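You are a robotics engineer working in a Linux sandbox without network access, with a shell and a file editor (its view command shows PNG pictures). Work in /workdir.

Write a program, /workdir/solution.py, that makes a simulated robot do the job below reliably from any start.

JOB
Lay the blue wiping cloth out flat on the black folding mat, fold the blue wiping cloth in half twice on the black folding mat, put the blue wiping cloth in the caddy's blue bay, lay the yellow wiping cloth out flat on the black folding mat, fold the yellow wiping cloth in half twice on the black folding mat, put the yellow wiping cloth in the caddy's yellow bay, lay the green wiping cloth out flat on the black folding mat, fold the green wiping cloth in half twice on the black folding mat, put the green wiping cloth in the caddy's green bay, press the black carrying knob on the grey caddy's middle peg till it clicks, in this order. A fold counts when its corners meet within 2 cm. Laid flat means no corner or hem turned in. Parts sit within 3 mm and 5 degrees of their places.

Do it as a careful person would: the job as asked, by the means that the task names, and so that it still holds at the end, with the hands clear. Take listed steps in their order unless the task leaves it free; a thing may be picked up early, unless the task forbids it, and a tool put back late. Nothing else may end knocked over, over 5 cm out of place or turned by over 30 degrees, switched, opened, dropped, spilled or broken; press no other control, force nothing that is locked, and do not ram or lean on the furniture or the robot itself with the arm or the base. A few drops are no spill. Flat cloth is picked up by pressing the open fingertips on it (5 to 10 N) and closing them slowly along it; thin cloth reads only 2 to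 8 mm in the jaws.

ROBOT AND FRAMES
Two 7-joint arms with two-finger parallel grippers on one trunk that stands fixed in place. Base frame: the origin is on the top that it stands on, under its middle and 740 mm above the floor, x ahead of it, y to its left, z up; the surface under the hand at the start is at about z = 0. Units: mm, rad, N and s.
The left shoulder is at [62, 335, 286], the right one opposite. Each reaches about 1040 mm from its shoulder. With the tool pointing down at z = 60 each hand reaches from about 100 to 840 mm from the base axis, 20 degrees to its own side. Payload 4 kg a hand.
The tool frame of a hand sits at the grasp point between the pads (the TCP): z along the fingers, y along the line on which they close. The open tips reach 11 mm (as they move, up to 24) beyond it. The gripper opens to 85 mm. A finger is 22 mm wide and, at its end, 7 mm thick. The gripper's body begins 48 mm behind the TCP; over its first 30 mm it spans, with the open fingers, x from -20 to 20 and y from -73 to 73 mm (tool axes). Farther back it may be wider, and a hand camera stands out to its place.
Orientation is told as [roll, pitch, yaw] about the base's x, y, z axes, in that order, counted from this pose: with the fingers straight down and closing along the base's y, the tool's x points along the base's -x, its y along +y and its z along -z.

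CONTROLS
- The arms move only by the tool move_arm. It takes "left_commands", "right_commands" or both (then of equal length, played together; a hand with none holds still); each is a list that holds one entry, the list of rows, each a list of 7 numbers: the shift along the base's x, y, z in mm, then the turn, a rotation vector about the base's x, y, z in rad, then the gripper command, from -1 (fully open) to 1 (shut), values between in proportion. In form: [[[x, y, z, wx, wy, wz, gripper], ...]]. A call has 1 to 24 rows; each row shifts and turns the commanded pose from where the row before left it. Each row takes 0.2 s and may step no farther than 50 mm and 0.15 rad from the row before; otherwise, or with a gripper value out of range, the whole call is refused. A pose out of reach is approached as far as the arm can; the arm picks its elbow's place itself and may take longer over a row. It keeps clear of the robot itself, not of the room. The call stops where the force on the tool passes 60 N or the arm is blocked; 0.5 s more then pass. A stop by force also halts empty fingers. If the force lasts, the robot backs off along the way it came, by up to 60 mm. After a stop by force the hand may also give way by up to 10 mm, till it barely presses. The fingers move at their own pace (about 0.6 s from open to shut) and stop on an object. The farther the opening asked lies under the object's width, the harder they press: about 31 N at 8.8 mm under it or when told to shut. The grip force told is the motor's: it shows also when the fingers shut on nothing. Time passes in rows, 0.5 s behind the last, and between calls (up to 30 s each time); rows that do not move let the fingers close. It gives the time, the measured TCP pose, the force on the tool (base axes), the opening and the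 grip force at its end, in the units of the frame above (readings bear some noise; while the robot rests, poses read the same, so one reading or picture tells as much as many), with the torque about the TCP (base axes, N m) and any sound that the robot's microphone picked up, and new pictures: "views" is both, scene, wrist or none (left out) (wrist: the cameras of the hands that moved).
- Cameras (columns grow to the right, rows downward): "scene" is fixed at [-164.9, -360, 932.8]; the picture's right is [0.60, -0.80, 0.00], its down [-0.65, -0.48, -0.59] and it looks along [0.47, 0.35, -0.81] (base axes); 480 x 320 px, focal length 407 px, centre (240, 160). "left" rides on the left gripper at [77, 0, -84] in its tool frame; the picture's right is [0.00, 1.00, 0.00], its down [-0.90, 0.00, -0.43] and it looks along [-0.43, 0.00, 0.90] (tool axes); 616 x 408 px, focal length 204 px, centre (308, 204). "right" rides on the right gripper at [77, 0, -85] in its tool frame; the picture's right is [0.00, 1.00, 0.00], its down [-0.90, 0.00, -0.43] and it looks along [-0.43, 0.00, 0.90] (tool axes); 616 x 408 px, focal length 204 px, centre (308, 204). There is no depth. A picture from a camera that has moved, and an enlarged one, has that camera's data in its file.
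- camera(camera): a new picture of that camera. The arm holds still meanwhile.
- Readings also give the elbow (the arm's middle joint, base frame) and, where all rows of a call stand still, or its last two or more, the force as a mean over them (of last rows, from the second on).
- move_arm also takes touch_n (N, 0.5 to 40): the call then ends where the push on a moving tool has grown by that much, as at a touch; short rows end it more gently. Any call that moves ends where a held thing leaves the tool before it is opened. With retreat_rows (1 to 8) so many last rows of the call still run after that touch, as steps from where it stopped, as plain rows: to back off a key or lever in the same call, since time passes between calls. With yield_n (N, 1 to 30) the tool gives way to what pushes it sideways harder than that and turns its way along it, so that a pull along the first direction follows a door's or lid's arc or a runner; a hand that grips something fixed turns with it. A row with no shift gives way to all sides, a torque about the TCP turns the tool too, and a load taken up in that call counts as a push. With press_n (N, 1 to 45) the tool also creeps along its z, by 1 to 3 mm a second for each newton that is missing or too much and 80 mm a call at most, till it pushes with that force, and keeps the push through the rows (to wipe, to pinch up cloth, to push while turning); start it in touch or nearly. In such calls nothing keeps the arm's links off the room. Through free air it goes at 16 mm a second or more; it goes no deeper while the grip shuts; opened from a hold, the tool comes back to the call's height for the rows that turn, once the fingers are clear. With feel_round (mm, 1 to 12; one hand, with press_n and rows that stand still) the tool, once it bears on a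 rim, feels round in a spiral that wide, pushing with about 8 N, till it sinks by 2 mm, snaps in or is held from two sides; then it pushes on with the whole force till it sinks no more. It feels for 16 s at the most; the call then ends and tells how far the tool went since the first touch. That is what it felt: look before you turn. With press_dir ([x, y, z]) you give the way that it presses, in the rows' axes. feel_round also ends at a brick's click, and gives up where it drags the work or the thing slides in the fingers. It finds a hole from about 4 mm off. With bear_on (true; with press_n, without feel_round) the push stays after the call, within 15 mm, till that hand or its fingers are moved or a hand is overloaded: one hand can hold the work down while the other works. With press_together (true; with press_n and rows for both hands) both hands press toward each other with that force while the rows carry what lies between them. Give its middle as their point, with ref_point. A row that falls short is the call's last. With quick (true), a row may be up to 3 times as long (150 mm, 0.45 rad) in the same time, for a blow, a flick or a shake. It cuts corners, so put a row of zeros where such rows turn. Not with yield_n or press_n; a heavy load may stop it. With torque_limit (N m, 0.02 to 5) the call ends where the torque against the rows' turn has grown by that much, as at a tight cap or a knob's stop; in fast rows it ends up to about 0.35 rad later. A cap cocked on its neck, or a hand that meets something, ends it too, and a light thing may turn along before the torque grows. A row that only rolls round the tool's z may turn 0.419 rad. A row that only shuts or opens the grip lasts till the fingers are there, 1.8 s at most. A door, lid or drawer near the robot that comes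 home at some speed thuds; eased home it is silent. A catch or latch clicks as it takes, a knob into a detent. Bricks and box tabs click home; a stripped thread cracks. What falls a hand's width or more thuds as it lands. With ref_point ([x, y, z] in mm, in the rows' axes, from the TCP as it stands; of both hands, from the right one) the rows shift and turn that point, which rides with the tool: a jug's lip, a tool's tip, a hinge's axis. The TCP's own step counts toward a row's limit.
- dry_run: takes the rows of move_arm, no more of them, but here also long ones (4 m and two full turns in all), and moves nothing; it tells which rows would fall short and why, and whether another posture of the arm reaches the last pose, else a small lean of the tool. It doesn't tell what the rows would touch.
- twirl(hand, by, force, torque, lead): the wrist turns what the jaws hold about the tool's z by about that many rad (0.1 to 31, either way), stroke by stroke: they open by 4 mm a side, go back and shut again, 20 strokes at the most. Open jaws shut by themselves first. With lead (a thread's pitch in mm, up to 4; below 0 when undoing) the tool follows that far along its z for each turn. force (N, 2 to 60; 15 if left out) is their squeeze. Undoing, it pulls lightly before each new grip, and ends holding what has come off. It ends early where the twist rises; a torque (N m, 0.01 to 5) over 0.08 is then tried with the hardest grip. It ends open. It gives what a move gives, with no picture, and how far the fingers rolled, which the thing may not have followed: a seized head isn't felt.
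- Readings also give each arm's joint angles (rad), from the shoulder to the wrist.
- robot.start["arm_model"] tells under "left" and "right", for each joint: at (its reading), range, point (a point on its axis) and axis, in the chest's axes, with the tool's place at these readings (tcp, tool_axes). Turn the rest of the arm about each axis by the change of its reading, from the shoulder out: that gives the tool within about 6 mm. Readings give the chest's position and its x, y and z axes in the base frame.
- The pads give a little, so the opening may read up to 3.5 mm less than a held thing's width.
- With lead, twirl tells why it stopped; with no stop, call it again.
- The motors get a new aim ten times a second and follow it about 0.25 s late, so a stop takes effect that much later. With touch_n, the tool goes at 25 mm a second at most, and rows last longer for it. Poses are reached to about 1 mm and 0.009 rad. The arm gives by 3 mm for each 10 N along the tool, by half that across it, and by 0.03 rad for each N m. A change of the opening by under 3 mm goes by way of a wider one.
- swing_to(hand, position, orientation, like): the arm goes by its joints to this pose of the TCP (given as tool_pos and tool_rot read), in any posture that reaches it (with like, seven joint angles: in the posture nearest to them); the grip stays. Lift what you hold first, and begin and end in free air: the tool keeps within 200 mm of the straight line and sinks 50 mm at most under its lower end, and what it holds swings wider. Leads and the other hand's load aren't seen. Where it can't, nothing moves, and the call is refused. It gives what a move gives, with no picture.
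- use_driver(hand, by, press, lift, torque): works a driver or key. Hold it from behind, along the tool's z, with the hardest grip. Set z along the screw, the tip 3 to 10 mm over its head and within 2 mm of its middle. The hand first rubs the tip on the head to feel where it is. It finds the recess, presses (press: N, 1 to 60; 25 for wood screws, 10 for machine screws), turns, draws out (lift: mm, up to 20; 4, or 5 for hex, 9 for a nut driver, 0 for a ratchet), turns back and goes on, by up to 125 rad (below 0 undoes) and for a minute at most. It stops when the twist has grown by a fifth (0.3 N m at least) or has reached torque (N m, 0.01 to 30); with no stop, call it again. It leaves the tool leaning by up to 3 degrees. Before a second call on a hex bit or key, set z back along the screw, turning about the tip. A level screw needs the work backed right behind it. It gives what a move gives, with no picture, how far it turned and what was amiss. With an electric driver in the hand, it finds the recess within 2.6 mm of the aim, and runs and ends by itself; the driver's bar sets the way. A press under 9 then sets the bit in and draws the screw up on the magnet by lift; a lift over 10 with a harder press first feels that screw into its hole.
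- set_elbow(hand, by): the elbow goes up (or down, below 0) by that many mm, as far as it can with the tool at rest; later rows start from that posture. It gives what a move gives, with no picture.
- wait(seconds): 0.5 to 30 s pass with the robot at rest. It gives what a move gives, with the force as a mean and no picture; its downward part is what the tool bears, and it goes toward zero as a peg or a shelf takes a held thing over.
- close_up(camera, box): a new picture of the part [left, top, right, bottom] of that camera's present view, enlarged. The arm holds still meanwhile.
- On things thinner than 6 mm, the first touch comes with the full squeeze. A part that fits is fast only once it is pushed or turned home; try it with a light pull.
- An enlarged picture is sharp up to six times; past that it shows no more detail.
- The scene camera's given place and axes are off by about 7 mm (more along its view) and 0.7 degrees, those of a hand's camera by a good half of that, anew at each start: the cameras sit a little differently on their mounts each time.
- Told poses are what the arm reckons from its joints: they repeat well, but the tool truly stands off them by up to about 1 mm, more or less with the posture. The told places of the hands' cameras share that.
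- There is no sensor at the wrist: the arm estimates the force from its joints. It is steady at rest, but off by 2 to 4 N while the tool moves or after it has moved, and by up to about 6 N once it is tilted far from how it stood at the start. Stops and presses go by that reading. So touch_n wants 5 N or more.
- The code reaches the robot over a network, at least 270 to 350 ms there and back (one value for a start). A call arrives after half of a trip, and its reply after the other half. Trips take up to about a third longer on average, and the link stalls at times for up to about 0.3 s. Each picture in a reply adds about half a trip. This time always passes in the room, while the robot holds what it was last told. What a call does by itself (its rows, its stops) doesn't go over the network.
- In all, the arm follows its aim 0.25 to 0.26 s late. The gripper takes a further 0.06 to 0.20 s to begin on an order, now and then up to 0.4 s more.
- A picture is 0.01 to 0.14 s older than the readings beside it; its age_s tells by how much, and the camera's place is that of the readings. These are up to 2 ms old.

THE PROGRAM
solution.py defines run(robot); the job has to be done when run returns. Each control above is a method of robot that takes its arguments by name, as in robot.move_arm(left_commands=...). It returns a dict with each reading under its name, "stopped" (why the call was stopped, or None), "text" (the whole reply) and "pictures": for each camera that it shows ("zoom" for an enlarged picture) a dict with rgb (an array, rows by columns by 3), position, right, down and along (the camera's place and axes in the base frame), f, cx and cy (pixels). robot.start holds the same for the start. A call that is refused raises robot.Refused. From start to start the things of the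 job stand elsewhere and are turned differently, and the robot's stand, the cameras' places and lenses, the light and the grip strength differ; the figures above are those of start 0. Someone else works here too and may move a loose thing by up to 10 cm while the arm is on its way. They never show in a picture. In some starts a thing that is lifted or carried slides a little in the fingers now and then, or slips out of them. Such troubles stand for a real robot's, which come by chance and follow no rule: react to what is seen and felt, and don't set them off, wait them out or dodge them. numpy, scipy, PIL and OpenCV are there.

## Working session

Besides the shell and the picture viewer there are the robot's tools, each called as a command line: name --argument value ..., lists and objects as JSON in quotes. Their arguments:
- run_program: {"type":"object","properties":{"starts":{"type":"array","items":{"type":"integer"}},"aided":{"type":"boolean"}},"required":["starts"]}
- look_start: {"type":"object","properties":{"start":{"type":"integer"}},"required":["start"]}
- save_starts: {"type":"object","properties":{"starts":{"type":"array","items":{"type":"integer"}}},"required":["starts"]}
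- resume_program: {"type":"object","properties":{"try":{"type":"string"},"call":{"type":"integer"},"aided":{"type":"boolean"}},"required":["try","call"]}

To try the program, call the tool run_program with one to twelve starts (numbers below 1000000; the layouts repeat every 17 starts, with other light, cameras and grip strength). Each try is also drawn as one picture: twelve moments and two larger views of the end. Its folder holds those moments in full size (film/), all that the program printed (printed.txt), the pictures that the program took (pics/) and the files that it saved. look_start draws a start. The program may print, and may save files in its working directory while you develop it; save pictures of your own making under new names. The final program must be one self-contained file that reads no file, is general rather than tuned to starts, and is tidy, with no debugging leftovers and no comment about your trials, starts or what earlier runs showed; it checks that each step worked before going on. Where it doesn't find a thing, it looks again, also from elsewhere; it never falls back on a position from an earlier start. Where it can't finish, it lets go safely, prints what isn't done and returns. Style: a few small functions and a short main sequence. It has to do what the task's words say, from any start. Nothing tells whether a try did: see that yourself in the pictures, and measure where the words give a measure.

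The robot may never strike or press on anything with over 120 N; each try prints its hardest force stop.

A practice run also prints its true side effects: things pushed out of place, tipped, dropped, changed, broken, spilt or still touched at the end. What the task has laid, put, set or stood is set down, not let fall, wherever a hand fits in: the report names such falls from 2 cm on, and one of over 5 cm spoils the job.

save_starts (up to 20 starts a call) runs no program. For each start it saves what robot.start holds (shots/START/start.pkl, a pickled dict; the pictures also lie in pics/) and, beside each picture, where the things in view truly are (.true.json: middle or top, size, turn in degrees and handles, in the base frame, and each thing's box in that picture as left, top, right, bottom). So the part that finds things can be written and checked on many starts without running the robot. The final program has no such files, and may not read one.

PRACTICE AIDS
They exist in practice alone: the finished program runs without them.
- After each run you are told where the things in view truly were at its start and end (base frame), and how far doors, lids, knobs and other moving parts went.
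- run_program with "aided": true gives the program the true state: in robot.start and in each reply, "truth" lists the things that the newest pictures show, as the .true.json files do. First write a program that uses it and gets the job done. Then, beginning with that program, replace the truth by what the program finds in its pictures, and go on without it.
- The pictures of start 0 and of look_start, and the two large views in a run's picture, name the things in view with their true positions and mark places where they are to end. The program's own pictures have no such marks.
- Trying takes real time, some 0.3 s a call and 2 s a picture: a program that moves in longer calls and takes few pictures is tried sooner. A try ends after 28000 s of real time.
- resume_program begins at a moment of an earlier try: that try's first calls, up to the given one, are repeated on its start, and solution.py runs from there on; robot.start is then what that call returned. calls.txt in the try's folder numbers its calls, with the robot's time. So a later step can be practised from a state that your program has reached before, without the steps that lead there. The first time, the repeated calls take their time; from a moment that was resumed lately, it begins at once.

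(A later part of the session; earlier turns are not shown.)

```bash
cd /workdir; wc -l src/*; cat dev/full.py dev/vars.py; cat src/e_fold.py
```

```text
  205 src/a_hands.py
  206 src/b_see.py
  123 src/c_look.py
  321 src/d_cloth.py
  211 src/e_fold.py
   90 src/f_knob.py
 1156 total
V['tmax']=1250; V['tries']=3

V = dict(colours=['blue', 'yellow', 'green'], rounds=20, tries=1, tmax=1000)
def _pick(*a): return a[_RNG.integers(len(a))]
def vary_lay():
    if _ST['t'] > V['tmax']: raise TimeoutError
    V['endz'] = 10; V['shake'] = 1; V['low'] = 60
def vary_fold():
    V['end']=20; V['pull']=_pick(1.5,3); V['nipz']=_pick(10,13); V['place']=_pick(56,42)


# ---------------------------------------------------------------- folding and stowing

def see_folded(bench, colour, size):
    """The folded cloth, if it has the size that an even fold gives."""
    tag(colour + '_fold')  #D
    cloth = bench.see_cloth(colour, radius=160)
    box = cloth.box
    dbg('FOLDED', box.size, box.filled, box.angle, box.centre, cloth.spread * 100); tr('folded'); tag('')  #D
    if abs(box.size - 5 - size).max() > 9 or box.filled < 0.92:
        raise Failed(f"a fold of the {colour} cloth is uneven")
    return cloth


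def see_corner(hands, hand, colour, guess, outward):
    """The cloth's corner near a guess, as a hand sees it from where it is."""
    tag('corner')  #D
    plan = Plan(hands.picture(hand, np.r_[guess, 4], 45), guess, 45)
    tag('')  #D
    for ring in plan.outlines(plan.coloured(colour), 200):
        dbg('CORNER', ring[(ring @ outward).argmax()], guess); tr('corner')  #D
        return ring[(ring @ outward).argmax()]
    raise Failed(f"a corner of the {colour} cloth is not where it was")


def fold_once(hands, corners):
    """Lifts the cloth by both ends of a middle line, so that its halves hang together, and lays it down."""
    left, right = corners[:2].mean(0), corners[2:].mean(0)
    along = unit(left - right)
    dbg('ACT fold', V['pull'])  #D
    hover(hands, {"left": (left - 22 * along, bearing(-along)), "right": (right + 22 * along, bearing(-along))}, 44)
    pinch(hands, HANDS)
    carry(hands, {hand: [hands.to(hand, hands.place(hand) + V['pull'] * SIGN[hand] * along, z) for z in (20, 126)]
                  for hand in HANDS}, 15)
    ahead = (FOLD_LINE - corners[:, 0].mean()) * X
    drape(hands, {hand: hands.place(hand) + ahead for hand in HANDS}, -across(along),
          [(170, 120), (120, 96), (66, 67), (23, 36), (0, 10)])
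    let_go(hands, HANDS)


def jaw(hands, hand, place, z, lean, gap, yaw=None):
    """The pose of a leaning hand that has the tip of its lower finger there."""
    pose = hands.to(hand, place, z, yaw, lean, gap)
    tips = attitude(pose).apply([[0, side * gap / 2, shortening(gap)] for side in (1, -1)])
    pose[:3] -= tips[tips[:, 2].argmin()]
    return pose


def nip(hands, hand, edge, inward):
    """Scoops up a folded edge with one finger and shuts the other on it."""
    hover(hands, {hand: (edge, closing_yaw(hand, edge, inward))}, 30, 0.3 * inward)
    for deeper, height in ((0, V['nipz']), (4, 9), (9, 7), (14, 5)):
        course = ((-12, 25, 30), (-12, 3.6, 30), (3, 3.6, 26), (3, 3.6, 24), (9, height + 1, 15), (14, height, 0),
                  (14, height, 0))
        hands.move({hand: [jaw(hands, hand, edge + (ahead + deeper) * inward, z, 0.3 * inward, gap)
                           for ahead, z, gap in course]}, least=3)
        dbg('GRIP', hands.opening(hand)); tr('grip')  #D
        if hands.holding([hand]):
            return
        let_go(hands, [hand], 30)
    raise Missed("the fingers did not get the fold")


def pat(hands, hand, places, z):
    """Presses the cloth down at these places with the shut fingers."""
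    hands.move({hand: [hands.to(hand, place, z + up, lean=0, gap=0) for place in places for up in (50, 14, 0, 0, 50)]},
               least=2)


def clamp(hands, hand, cloth, colour, side, along, entry, place):
    """Takes all layers of the cloth's right edge, which the other hand raises by its far end.

    The lower finger goes in under it, and slides along to its place; both are measured from the near end."""
    other = HANDS[hand == "left"]
    nipped, corner, lean = hands.place(other), cloth.farthest(-side - along) + 8 * side, 0.75 * along
    carry(hands, {other: [hands.to(other, nipped - 12 * side + 10 * along, 70, lean=-0.6 * side - 0.25 * along)]}, 15)
    hands.travel(hand, corner + 45 * side - 30 * along, 70, bearing(side), 60, lean)
    corner, yaw = see_corner(hands, hand, colour, corner, -side - along), hands.aim[hand][3]
    entry, place = (corner + offset * side + 22 * along for offset in (entry, place))
    hands.move({hand: [jaw(hands, hand, entry - 40 * along, 11, lean, 60, yaw - 0.35 * SIGN[hand])]}, step=20)
    hands.move({hand: [jaw(hands, hand, entry, 11, lean, 60), jaw(hands, hand, place, 11, lean, 60, yaw)]}, step=8)
    tag('z'); hands.picture(hand, hands.measured(hand)[:3], 70) if V.get('pics') else 0; tag(''); tr('in')  #D
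    hands.move({hand: [jaw(hands, hand, place, 11, lean, gap) for gap in (45, 30, 15, 0, 0)],
                other: [hands.to(other, nipped + (8 - 0.3 * z) * side + 8 * along, z) for z in (55, 42, 30, 20, 15)]},
               least=2)
    let_go(hands, [other], 30)
    hands.move({other: [hands.to(other, nipped + 80 * side + 80 * along, 160, lean=0)]})
    tag('z'); hands.picture(hand, hands.measured(hand)[:3], 70) if V.get('pics') else 0; tag('')  #D
    dbg('CLAMP', hands.opening(hand), hands.place(hand)); tr('clamp')  #D
    if not hands.holding([hand]):
        raise Missed("the fingers did not get round the layers")


def fold_again(hands, strip, colour):
    """Takes the strip's right end over onto its left end, corner on corner."""
    side, along = strip.box.axes
    nip(hands, "left", strip.nearest(strip.farthest(side - along) + 22 * along), -side)
    clamp(hands, "right", strip, colour, side, along, 56, 24)
    hands.travel("left", np.array([560.0, 280.0]), 200, QUARTER)
    start = hands.place("right")
    carry(hands, {"right": [hands.to("right", start + ahead * along, z, lean=lean * along)
                            for ahead, z, lean in ((20, 55, 0.75), (72, 85, 0.5), (122, 80, 0.2))]}, 15)
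    end = see_corner(hands, "right", colour, strip.farthest(along - side), along - side) + 34 * side - V['end'] * along
    carry(hands, {"right": [hands.to("right", end - back * along, z, lean=lean * along)
                            for back, z, lean in ((30, 55, -0.2), (0, 14, -0.5))]}, 15)
    dbg('END', end); tr('end')  #D
    hands.move({"right": [hands.to("right", end + ahead * along, z, gap=20)
                          for ahead, z in ((0, 14), (25, 25), (40, 100))]}, least=3)
    tr('end')  #D
    pat(hands, "right", [end + 12 * along + aside * side for aside in (0, -22)], 7)


def stow(hands, bench, pack, colour, label):
    """Takes the folded cloth by both its far folds and draws it over a wall into its bay, which keeps the layers taut."""
    side, along = pack.box.axes
    way, sideways = label.axes if bench.bays[colour][0] > 0 else label.axes[::-1]
    dbg('ACT stow', V['nipz'], V['end'], V['place'])  #D
    hands.travel("left", pack.centre + 100 * side + 240 * along, 150, bearing(-along))
    nip(hands, "right", pack.farthest(side - along), unit(along - side))
    clamp(hands, "left", pack, colour, -along, -side, 66, V['place'])
    carry(hands, {"left": [hands.to("left", hands.place("left") - back * side, z, lean=-lean * side)
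                           for back, z, lean in ((25, 60, 0.75), (60, 120, 0.6), (80, 175, 0.4))]}, 15)
    park(hands, "right")
    middle = label.centre + (SIDE / 4 - V['place']) * sideways
    yaw = wrist_yaw("left", middle, label.angle - QUARTER * (1 + round(way[1])))
    course = [hands.to("left", middle + ahead * way, z, yaw, lean * way) for ahead, z, lean in
              ((104, 175, 0.7), (104, 135, 0.7), (50, 105, 0.7), (10, 72, 0.7), (-22, 36, 0.65), (-36, 12, 0.45))]
    carry(hands, {"left": course[:2]}, 20)
    tr('up')  #D
    carry(hands, {"left": course[2:]}, 12)
    let_go(hands, ["left"], 20)
    tr('laid')  #D
    pat(hands, "left", [middle - 52 * way, label.centre + 48 * (way + sideways)], 9)


def check_stowed(hands, colour, label):
    """The folded cloth must cover the label, lettering and all, and stand out little beyond it."""
    tag(colour + '_bay')  #D
    plan = Plan(look(hands, "left", label.centre, 130, height=240, turned=1), label.centre, 130, z=10)
    mask = plan.coloured(colour)
    rings, covered = plan.outlines(mask, 5000), mask[label.holds(plan.points, -8)].mean()
    tr('bay'); tag('')  #D
    if rings: dbg('STOWED', Box(rings[0]).size, Box(rings[0]).filled, Box(rings[0]).centre - label.centre, covered, Cloth(plan, rings[0]).roughness(label.centre, 90))  #D
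    if not (rings and covered > 0.97 and label.holds(rings[0], 22).all() and Box(rings[0]).size.max() < 142):
        raise Failed(f"the {colour} cloth does not lie folded in its bay")


def take_from_caddy(hands, bench, colour, chance):
    """Brings a cloth that lies badly in or on the caddy back to the mat."""
    park(hands, "right")
    for _ in range(5):
        tag(colour + '_back')  #D
        plan = Plan(look(hands, "left", bench.caddy, 200, turned=1), bench.caddy, 170, z=10)
        tag('')  #D
        mask, local = plan.coloured(colour), (plan.points - bench.caddy) @ bench.axes.T
        off_label = abs(local - bench.bays[colour]).max(2)
        strays = mask & (off_label > 68)
        if strays.sum() < 900 and mask[off_label < 52].mean() < 0.93:
            return
        room = np.minimum(cv2.distanceTransform(np.uint8(mask), cv2.DIST_L2, 3), 22) ** 4 * (1 + 4 * strays)
        room = np.float64(room * (abs(abs(local) - 82) < (48, 60)).all(2)).ravel() + 1e-9
        place = chance.choice(plan.points.reshape(-1, 2), p=room / room.sum())
        try:
            hover(hands, {"left": (place, QUARTER)}, 44)
            hands.move({"left": [hands.to("left", z=5)]}, step=5, touch_n=6)
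            pinch(hands, ["left"], hands.aim["left"][2])
            carry(hands, {"left": [hands.to("left", z=290), hands.to("left", bench.work - 100 * X, 290)]}, 30)
            drape(hands, {"left": bench.work + 60 * X}, X, [(213, 188), (76, 115), (0, 20)])
        except Failed:
            pass
        set_down(hands)


def fold_and_stow(hands, bench, colour, corners):
    """Folds the flat cloth and stows it; a step that misses is done again as long as the cloth lies evenly."""
    def second_fold():
        fold_again(hands, see_folded(bench, colour, (SIDE / 2, SIDE + 4)), colour)

    def into_bay():
        label = clear_bay(hands, bench, colour)
        stow(hands, bench, see_folded(bench, colour, (SIDE / 2, SIDE / 2)), colour, label)
        check_stowed(hands, colour, label)

    fold_once(hands, corners)
    steps = [second_fold, into_bay]
    for _ in range(6):
        try:
            steps[0]()
            del steps[0]
        except Missed as trouble:
            dbg('FAILED', trouble)  #D
            set_down(hands)
        if not steps:
            return
    raise Failed(f"the fingers kept missing the {colour} cloth")


def put_away(hands, bench, colour, chance):
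    """Lays one cloth flat, folds it and stows it, beginning anew if a step goes wrong."""
    for _ in range(V['tries']):
        try:
            corners = lay_flat(hands, bench, colour, chance)
            vary_fold()  #D
            return fold_and_stow(hands, bench, colour, corners)
        except (Failed, hands.robot.Refused) as trouble:
            dbg('FAILED', trouble)  #D
            reason = trouble
            set_down(hands)
            take_from_caddy(hands, bench, colour, chance)
    raise Failed(reason)
```

```bash
cd /workdir; cat src/a_hands.py; cat dev/t10.py
```

```text
"""Lays out, folds and stows three wiping cloths, then presses the carrying knob onto the caddy."""
import contextlib
import itertools
import re

import cv2
import numpy as np
from scipy.ndimage import gaussian_filter1d
from scipy.spatial.transform import Rotation

HANDS = ("left", "right")
SIGN = {"left": 1, "right": -1}
SHOULDER = {hand: np.array([62.0, 335.0 * SIGN[hand], 286.0]) for hand in HANDS}
TIP = 24.0  # from the grasp point to the shut fingertips
WRIST = 334.0  # from the fingertips to the wrist joint
NEAREST = 256.0  # how near the wrist can come to its shoulder
UPPER_ARM, FOREARM = 465.0, 350.0  # the left upper arm may not lean back
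LEFTMOST = 298.0  # a wrist farther left than this brings the elbow to the room's wall
CAMERA = np.array([-77.0, 0.0, 109.0])  # a hand's camera from its fingertips, at yaw 0
CAMERA_AXES = np.array([[0, 1, 0], [0.903, 0, 0.43], [0.43, 0, -0.903]])
SIDE = 245.0  # of a cloth
FOLD_LINE = 385.0  # how far ahead a fold must lie for both hands to lean over it
WALL = 38.0  # height of the caddy's walls
HUES = {"blue": (195, 240), "yellow": (40, 70), "green": (105, 165)}
X, Y = np.eye(2)
QUARTER = np.pi / 2


class Failed(Exception):
    """A step could not be done."""


class Missed(Failed):
    """The fingers did not get or keep their hold."""


class Stuck(Exception):
    """The arms keep meeting a force, so that it is not safe to go on."""


def length(vector):
    return np.linalg.norm(vector, axis=-1)


def unit(vector):
    return vector / max(length(vector), 1e-9)


def cross(a, b):
    return a[..., 0] * b[..., 1] - a[..., 1] * b[..., 0]


def across(vector):
    return np.array([-vector[1], vector[0]])


def bearing(vector):
    return np.arctan2(vector[1], vector[0])


def heading(angle):
    return np.array([np.cos(angle), np.sin(angle)])


# ---------------------------------------------------------------- moving
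# A pose is [x, y, z of the fingertips, yaw, lean along x, lean along y, gap between the fingers].

def attitude(pose):
    return Rotation.from_rotvec([pose[5], -pose[4], 0]) * Rotation.from_euler("z", pose[3])


def behind(pose, distance):
    """The point on the tool's axis that far behind the fingertips."""
    return pose[:3] + attitude(pose).apply([0, 0, distance])


def shortening(gap):
    """How much shorter the open fingers are than the shut ones."""
    return 13.5 * (gap / 85) ** 2.7


def within_reach(hand, pose):
    """The pose, leaning as far as it must to keep the arm off the room's wall and the wrist off the shoulder."""
    def cramped():
        wrist = behind(pose, WRIST) - SHOULDER[hand]
        return length(wrist) < NEAREST or (hand == "left" and length(wrist - (0, 0, UPPER_ARM)) < FOREARM)

    pose = pose.copy()
    while behind(pose, WRIST)[1] > LEFTMOST:
        pose[5] += 0.005
    while cramped():
        pose[4:6] += 0.005 * unit((SHOULDER[hand] - behind(pose, WRIST))[:2])
    return pose


def wrist_turn(hand, place, yaw):
    """How far the wrist is from the start of its one full turn."""
    return SIGN[hand] * (yaw - bearing(place - SHOULDER[hand][:2])) % (2 * np.pi)


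def wrist_yaw(hand, place, yaw):
    """The same yaw, counted within the wrist's one full turn."""
    return bearing(place - SHOULDER[hand][:2]) + SIGN[hand] * wrist_turn(hand, place, yaw)


class Hands:
    """Moves the hands through poses and takes pictures with their cameras."""

    def __init__(self, robot):
        self.robot, self.reading, self.clicked, self.stops = robot, robot.start, False, 0
        self.aim = {hand: np.array([0, 0, 0, 0, 0, 0, 85.0]) for hand in HANDS}
        self.aim = {hand: self.measured(hand) for hand in HANDS}
        self.camera_error = {hand: np.zeros(3) for hand in HANDS}

    def measured(self, hand):
        turn = Rotation.from_euler("xyz", self.reading[hand + "_tool_rot"])
        axis = turn.apply([0, 0, -1])
        lean = unit(axis[:2]) * np.arccos(min(1.0, -axis[2]))
        yaw = (Rotation.from_rotvec([-lean[1], lean[0], 0]) * turn).as_rotvec()[2]
        yaw += 2 * np.pi * np.round((self.aim[hand][3] - yaw) / (2 * np.pi))
        return np.r_[self.reading[hand + "_tool_pos"] + TIP * axis, yaw, lean, self.aim[hand][6]]

    def place(self, hand):
        return self.aim[hand][:2].copy()

    def opening(self, hand):
        return self.reading[hand + "_opening"]

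    def holding(self, which):
        return all(self.opening(hand) > 0.35 and self.reading[hand + "_finger_force"] > 0.45 for hand in which)

    def to(self, hand, place=None, z=None, yaw=None, lean=None, gap=None):
        """The hand's pose with some of its parts replaced."""
        pose = self.aim[hand].copy()
        for part, value in ((slice(0, 2), place), (2, z), (3, yaw), (slice(4, 6), lean), (6, gap)):
            if value is not None:
                pose[part] = value
        return pose

    def move(self, paths, step=45.0, least=1, **options):
        """Takes each hand through its list of poses, in rows of at most step mm."""
        fast = step > 50
        tracks = {hand: [self.measured(hand)] for hand in paths}
        for goals in zip(*paths.values()):
            legs = np.array([goal - tracks[hand][-1] for hand, goal in zip(paths, goals)])
            turn = (abs(legs[:, 3]) + length(legs[:, 4:6])).max() / (0.3 if fast else 0.11)
            count = int(np.ceil(max(least, turn, length(legs[:, :3]).max() / step)))
            for hand, goal in zip(paths, goals):
                tracks[hand] += list(np.linspace(tracks[hand][-1], goal, count + 1)[1:])
        rows = {}
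        for hand, track in tracks.items():
            track = track[:1] + [within_reach(hand, pose) for pose in track[1:]]
            rows[hand + "_commands"] = [
                np.r_[behind(b, TIP) - behind(a, TIP), (attitude(b) * attitude(a).inv()).as_rotvec(),
                      np.clip(1 - b[6] / 42.5, -1, 1)].tolist() for a, b in zip(track, track[1:])]
        for first in range(0, len(track) - 1, 24):
            part = {name: [every[first:first + 24]] for name, every in rows.items()}
            self.reading = self.robot.move_arm(**part, **options, **({"quick": True} if fast else {}))
            self.clicked |= bool(re.search(r"heard:.*(snap|click)", self.reading["text"]))
            if self.reading["stopped"]:
                break
        arrived = True
        for hand in paths:
            self.aim[hand] = paths[hand][-1].copy()
            reached = self.measured(hand)[:3]
            if "press_n" in options or self.reading["stopped"] or length(reached - self.aim[hand][:3]) > 12:
                self.aim[hand][:3], arrived = reached, False
        if self.reading["stopped"] and not options and "left the tool" not in self.reading["stopped"]:
            self.aim.update({hand: self.measured(hand) for hand in paths})
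            self.stops += 1
            raise (Failed if self.stops < 4 else Stuck)(f"a move was stopped: {self.reading['stopped']}")
        return arrived

    def swing(self, hand, place, z, yaw):
        """Goes there by the joints, with the elbow up."""
        like = [-SIGN[hand] * bearing(place - SHOULDER[hand][:2]), 0.4, 0, 1.6, 0, 1.2,
                np.pi - wrist_turn(hand, place, yaw)]
        goal = self.to(hand, place, z, wrist_yaw(hand, place, yaw), lean=0)
        pose = within_reach(hand, goal)
        self.reading = self.robot.swing_to(hand=hand, position=behind(pose, TIP).tolist(),
                                           orientation=attitude(pose).as_euler("xyz").tolist(),
                                           like=[float(angle) for angle in like])
        self.aim[hand] = goal

    def travel(self, hand, place, z, yaw, gap=None, lean=0):
        """Takes a hand there, by its joints if it has far to turn or its elbow has sunk."""
        yaw, joints = wrist_yaw(hand, place, yaw), self.reading[hand + "_joint angles"]
        roll = abs(np.pi - wrist_turn(hand, place, yaw) - joints[6])
        sunk = abs(joints[4]) > 0.45 or abs(joints[2]) > 1.2 or (hand == "left" and joints[2] < -0.4)
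        if max(abs(yaw - self.aim[hand][3]), roll - 0.8) > 1.2 or sunk:
            self.swing(hand, place, max(z, 150), yaw)
        goal = self.to(hand, place, z, yaw, lean, gap)
        if not np.allclose(goal, self.aim[hand]):
            self.move({hand: [goal]}, step=80 if max(place[1], self.aim[hand][1]) < 330 else 30)

    def picture(self, hand, point, radius):
        """An enlarged picture of what lies within radius of a point."""
        pose = self.measured(hand)
        square = point + radius * np.array([[1, 1, 0], [1, -1, 0], [-1, 1, 0], [-1, -1, 0]])
        rays = (attitude(pose).inv().apply(square - pose[:3]) - CAMERA) @ CAMERA_AXES.T
        pixels = np.clip((308, 204) + 204 * rays[:, :2] / np.maximum(rays[:, 2:], 1), 0, (616, 408))
        box = [int(edge) for edge in np.r_[pixels.min(0), pixels.max(0)]]
        picture = dict(self.robot.close_up(camera=hand, box=box)["pictures"]["zoom"])
        picture["position"] = picture["position"] - attitude(pose).apply(self.camera_error[hand])
        return picture
import glob,re,sys,numpy as np
def sp3(c): return np.linalg.norm(c[:,None]-c[None],axis=2).max()
def halves(c,top):
    d=c[top].mean(0)-c[~top].mean(0); return f'({d[0]:.0f},{d[1]:.0f})'
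for d in sorted(glob.glob(f'runs/{sys.argv[1]}*')):
    k=0; out=''
    for l in open(d+'/log.txt'):
        if l[0]=='#': n=int(l.split()[0][1:])
        if 'ACT fold' in l: k=1; out=d.split('start')[1]+f' #{n} p'+l.split()[-1][:3]; f=0
        if not k: continue
        w=l.split()
        if 'FOLDED' in l:
            f+=1
            if f==2: out+=f' {w[1]} {w[2]}'
        if w and w[0] in('GRIP','CLAMP'): out+=f' {w[0][0].lower()}{float(w[1]):.1f}'
        if 'TRUTH' in l: c=np.array(eval(w[3]),float)
        if 'TRUTH' in l and ' folded ' in l:
            D=np.sort(np.linalg.norm(c[:,None]-c[None],axis=2),1)
            if f==1: top=c[:,1]<c[:,1].mean()
            out+=f' {w[1][0]} f1={D[:,1].max():.0f}' if f==1 else f' #{n} f2={sp3(c):.0f}{halves(c,top)}'
        if 'ACT stow' in l: out+=' | '+','.join(w[2:]); f=3
        if f==3 and 'PINCHED' in l: out+=' o'+w[1][1:4]
        if f==3 and 'TRUTH' in l and w[2] in('pinch','clamp','up','laid'): out+=f' {w[2][0]}={sp3(c):.0f}'
        if 'TRUTH' in l and ' bay ' in l: out+=f' BAY {w[9]}/{sp3(c):.0f} op{w[5]} z{w[7]}'
        if 'STOWED' in l: print(out,*w[1:4]); k=0
        if 'FAILED' in l: print(out,l.strip()[:50]); k=0
```

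```bash
cd /workdir; grep -h TRUTH runs/089_start3/log.txt | grep -i knob | head -3; sed -i "s/        if 'TRUTH' in l: c=np.array(eval(w\[3\]),float)/        if 'TRUTH' in l and 'knob' in l.split()[1]: continue\n        if 'TRUTH' in l: c=np.array(eval(w[3]),float)/" dev/t10.py; python3 dev/t10.py 089; grep -h -A1 "stopped" runs/089_start{14,31,2,8}/log.txt | cut -c1-300 | head -30
```

```text
   TRUTH knob {'centre': [442.0, 233.0, 29.0], 'yaw': 84.0, 'tilt': 0, 'foot_top_z': [4.0, 54.0]}
   TRUTH knob {'centre': [442.0, 233.0, 29.0], 'yaw': 84.0, 'tilt': 0, 'foot_top_z': [4.0, 54.0]}
   TRUTH knob {'centre': [442.0, 233.0, 29.0], 'yaw': 84.0, 'tilt': 0, 'foot_top_z': [4.0, 54.0]}
11 #113 p3 b f1=10 g2.0 c2.0 [129,127] 0.96 #155 f2=14(-2,-10) | 10,20,56 g1.5 c2.4 c=14 u=45 l=18 BAY 15/18 op0.26 z30 [126,128] 0.94 [2.81,-2.92]
14 #66 p3 b f1=11 g2.0 c2.0 [130,127] 0.95 #108 f2=13(3,-7) | 13,20,42 g3.2 FAILED a move was stopped: stopped in row 4 (left 
14 #197 p3 b f1=8 g2.0 c2.0 [129,129] 0.96 #239 f2=14(5,2) | 10,20,56 g1.6 FAILED a move was stopped: stopped in row 4 (left 
14 #310 p3 b f1=6 g2.0 c2.0 [130,128] 0.95 #352 f2=10(1,-5) | 10,20,56 g2.4 c2.8 c=19 u=26 l=19 BAY 19/19 op0.28 z20 [136,139] 0.90 [-7,-9]
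14 #410 p1.5 y f1=6 g2.0 c2.0 [132,128] 0.95 #452 f2=7(5,2) | 10,20,42 g2.0 FAILED a move was stopped: stopped in row 4 (left 
15 #174 p1.5 b f1=15 g2.0 c2.0 [129,128] 0.94 #216 f2=21(0,-4) | 13,20,42 g2.0 c2.8 c=25 u=41 l=25 BAY 20/24 op0.27 z25 [131,139] 0.90 [7,-10]
15 #272 p1.5 y f1=5 g2.0 c2.0 [132,129] 0.95 #314 f2=12(-6,6) | 13,20,56 g2.0 c2.8 c=30 FAILED a hand lost its hold or was stopped on the 
16 #87 p3 b f1=79 g2.0 c2.0 [137,129] 0.91 #129 f2=81(-26,16) FAILED a fold of the blue cloth is uneven
16 #254 p1.5 b f1=9 g2.0 c2.0 [129,132] 0.95 #296 f2=13(6,4) | 13,20,56 g1.7 c2.3 c=12 u=27 l=22 BAY 19/21 op0.26 z15 [129,133] 0.95 [4.67,-6.51]
16 #371 p1.5 y f1=8 g2.0 c2.0 [130,130] 0.96 #413 f2=11(-2,-1) | 13,20,56 g0.0 g3.2 c2.3 c=14 u=24 l=14 BAY 13/14 op0.26 z28 [136,132] 0.92 [9,-8]
23 #66 p1.5 b f1=6 g1.9 c1.9 [130,129] 0.96 #108 f2=13(-4,-4) | 13,20,42 g0.0 g1.6 c2.4 c=24 u=43 l=24 BAY 24/24 op0.28 z21 [136,140] 0.89 [5.9,3.94]
23 #412 p1.5 y f1=16 g1.6 FAILED a corner of the yellow cloth is not where i
28 #64 p3 b f1=11 g1.6 c2.0 [131,129] 0.95 #106 f2=17(4,14) | 13,20,56 g2.0 c2.4 c=15 u=45 l=19 BAY 19/19 op0.28 z19 [132,135] 0.91 [7,-8]
28 #161 p1.5 y f1=10 g1.6 c2.0 [131,131] 0.95 #203 f2=21(-2,15) | 13,20,42 g2.4 c2.4 c=28 u=25 l=26 BAY 13/24 op0.27 z25 [147,133] 0.90 [9,-1]
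28 #295 p3 y f1=8 g1.6 c2.0 [131,133] 0.96 #337 f2=12(-4,3) | 10,20,56 g1.6 c2.4 c=13 u=30 l=11 BAY 10/11 op0.27 z15 [131,128] 0.94 [3.96,-5.86]
28 #394 p3 g f1=15 g1.6 c2.0 [130,128] 0.95 #436 f2=13(-4,9) | 13,20,42 g2.0 c2.8 c=11 u=36 l=34 BAY 27/34 op0.24 z35 [147,136] 0.86 [-13,5]
3 #112 p1.5 b f1=11 g2.0 c2.0 [138,127] 0.92 #154 f2=16(-10,-6) FAILED a fold of the blue cloth is uneven
3 #324 p3 b f1=14 g2.0 c2.0 [134,130] 0.95 #366 f2=16(-10,-2) | 10,20,42 g3.6 c2.8 c=14 u=23 l=11 BAY 7/11 op0.27 z15 [128,138] 0.92 [7,-11]
3 #419 p3 y f1=9 g2.0 c2.0 [131,130] 0.96 #503 f2=11(-2,-2) | 10,20,42 g0.0 g0.0 g4.1 c3.6 c=18 u=26 l=21 BAY 16/23 op0.26 z32 [144,142] 0.87 [10,-11]
31 #66 p1.5 b f1=4 g2.1 c2.1 [129,126] 0.96 #108 f2=10(0,-6) | 10,20,56 g2.1 c2.8 c=20 u=30 l=21 BAY 20/21 op0.28 z21 [129,141] 0.90 [-3,-10]
31 #226 p1.5 b f1=13 g2.1 c2.1 [129,128] 0.96 #268 f2=10(0,1) | 10,20,42 g2.4 c2.4 c=10 u=29 l=15 BAY 8/9 op0.25 z26 [143,130] 0.92 [10,-5]
31 #371 p3 b f1=9 g2.1 c2.1 [128,130] 0.95 #413 f2=7(0,4) | 10,20,56 g3.1 c2.4 c=10 u=16 l=13 BAY 11/12 op0.27 z18 [128,132] 0.95 [6,-8]
5 #189 p1.5 b f1=7 g2.0 c2.0 [128,125] 0.96 #231 f2=8(0,0) | 13,20,56 g0.0 g1.6 c2.4 c=15 u=33 l=18 BAY 18/19 op0.27 z22 [126,131] 0.94 [1.89,-2.34]
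5 #294 p1.5 y f1=8 g2.0 c2.0 [131,128] 0.96 #336 f2=10(2,4) | 13,20,56 g1.6 c2.4 c=18 u=27 l=24 BAY 22/23 op0.28 z22 [130,135] 0.92 [1.2,-0.32]
5 #420 p1.5 g f1=9 g2.0 c2.0 [126,125] 0.96 #462 f2=11(-2,-5) | 10,20,42 g2.0 c2.8 c=23 u=36 l=26 BAY 26/26 op0.28 z21 [143,128] 0.88 [-10,1]
7 #94 p1.5 b f1=7 g1.9 c1.9 [129,127] 0.97 #136 f2=11(-2,-5) | 10,20,56 g1.9 c2.9 c=19 u=26 l=21 BAY 20/21 op0.28 z21 [126,131] 0.97 [0,-7.5]
7 #217 p3 y f1=7 g1.9 c1.9 [132,128] 0.96 #259 f2=13(-3,-6) | 10,20,42 g0.0 g1.9 c2.9 c=20 u=26 l=21 BAY 19/20 op0.28 z22 [130,137] 0.91 [3.3,-1.76]
7 #338 p1.5 g f1=6 g1.9 c1.9 [126,125] 0.97 #380 f2=10(2,-3) | 13,20,42 g1.9 c2.9 c=21 u=22 l=25 BAY 25/25 op0.29 z20 [142,127] 0.89 [-10,1]
8 #77 p1.5 b f1=14 g2.0 c2.0 FAILED a move was stopped: stopped in row 9 (left 
8 #261 p3 b f1=11 g2.0 c2.0 [126,133] 0.90 #303 f2=40(16,-0) FAILED a fold of the blue cloth is uneven
   TEXT stopped in row 4 (left hand): the arm was blocked (forearm on something outside); the commanded pose is now the measured one
   FAILED a move was stopped: stopped in row 4 (left hand): the arm was blocked (forearm on something outside); the commanded pose is now the measured one
#114 [629] t=343.3 move_  r=[386,-84,89] y-2.4 F[0,-1,0] o=3.2/4.1 e[327,-435]
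--
   TEXT stopped in row 4 (left hand): the held thing left the tool; the commanded pose is now the measured one
   LOST [0,2.4] [23,3]
   FAILED a hand lost its hold or was stopped on the way
#152 [814] t=442.1 move_  l=[294,45,84] y1.6 F[0,0,0] o=0.0/23.0 e[163,159] r=[406,-116,85] y1.9 F[0,0,-2] o=2.4/2.7 e[294,-285]
--
   TEXT stopped in row 4 (left hand): the arm was blocked (forearm on something outside); the commanded pose is now the measured one
   FAILED a move was stopped: stopped in row 4 (left hand): the arm was blocked (forearm on something outside); the commanded pose is now the measured one
#246 [1219] t=715.1 move_  r=[380,-80,89] y-2.6 F[0,0,0] o=1.6/27.7 e[313,-387]
--
   TEXT stopped in row 4 (left hand): the arm was blocked (forearm on something outside); the commanded pose is now the measured one
   FAILED a move was stopped: stopped in row 4 (left hand): the arm was blocked (forearm on something outside); the commanded pose is now the measured one
#458 [2300] t=1307.4 move_  r=[383,-79,89] y-2.5 F[0,0,-1] o=2.0/27.2 e[325,-414]
--
   TEXT stopped in row 4 (left hand): the held thing left the tool; the commanded pose is now the measured one
   LOST [0,2.3] [18,22]
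   FAILED a hand lost its hold or was stopped on the way
#126 [630] t=363.1 move_  l=[238,24,86] y-1.6 F[0,0,0] o=0.0/17.9 e[126,151] r=[237,-176,86] y-1.6 F[1,0,0] o=2.3/21.6 e[192,-293]
--
   TEXT stopped in row 9 (left hand): the force on the tool passed its limit at 60 N (the readings are from after the stop); the commanded pose is now the measured one
   FAILED a move was stopped: stopped in row 9 (left hand): the force on the tool passed its limit at 60 N (the readings are from after the stop); the commanded pose is now the measured one
#115 [582] t=330.8 move_ bay r=[420,-400,324] y-1.2 F[0,-1,0] o=44.0/0.0 e[115,-359]
--
   FAILED a hand lost its hold or was stopped on the way
#145 [796] t=418.3 move_  l=[299,22,93] y-2.2 F[0,3,2] o=2.8/36.4 e[188,172] r=[300,-194,93] y1.6 F[0,-1,1] o=0.0/29.5 e[180,-265]
--
   TEXT stopped in row 4 (right hand): the held thing left the tool; the commanded pose is now the measured one
```

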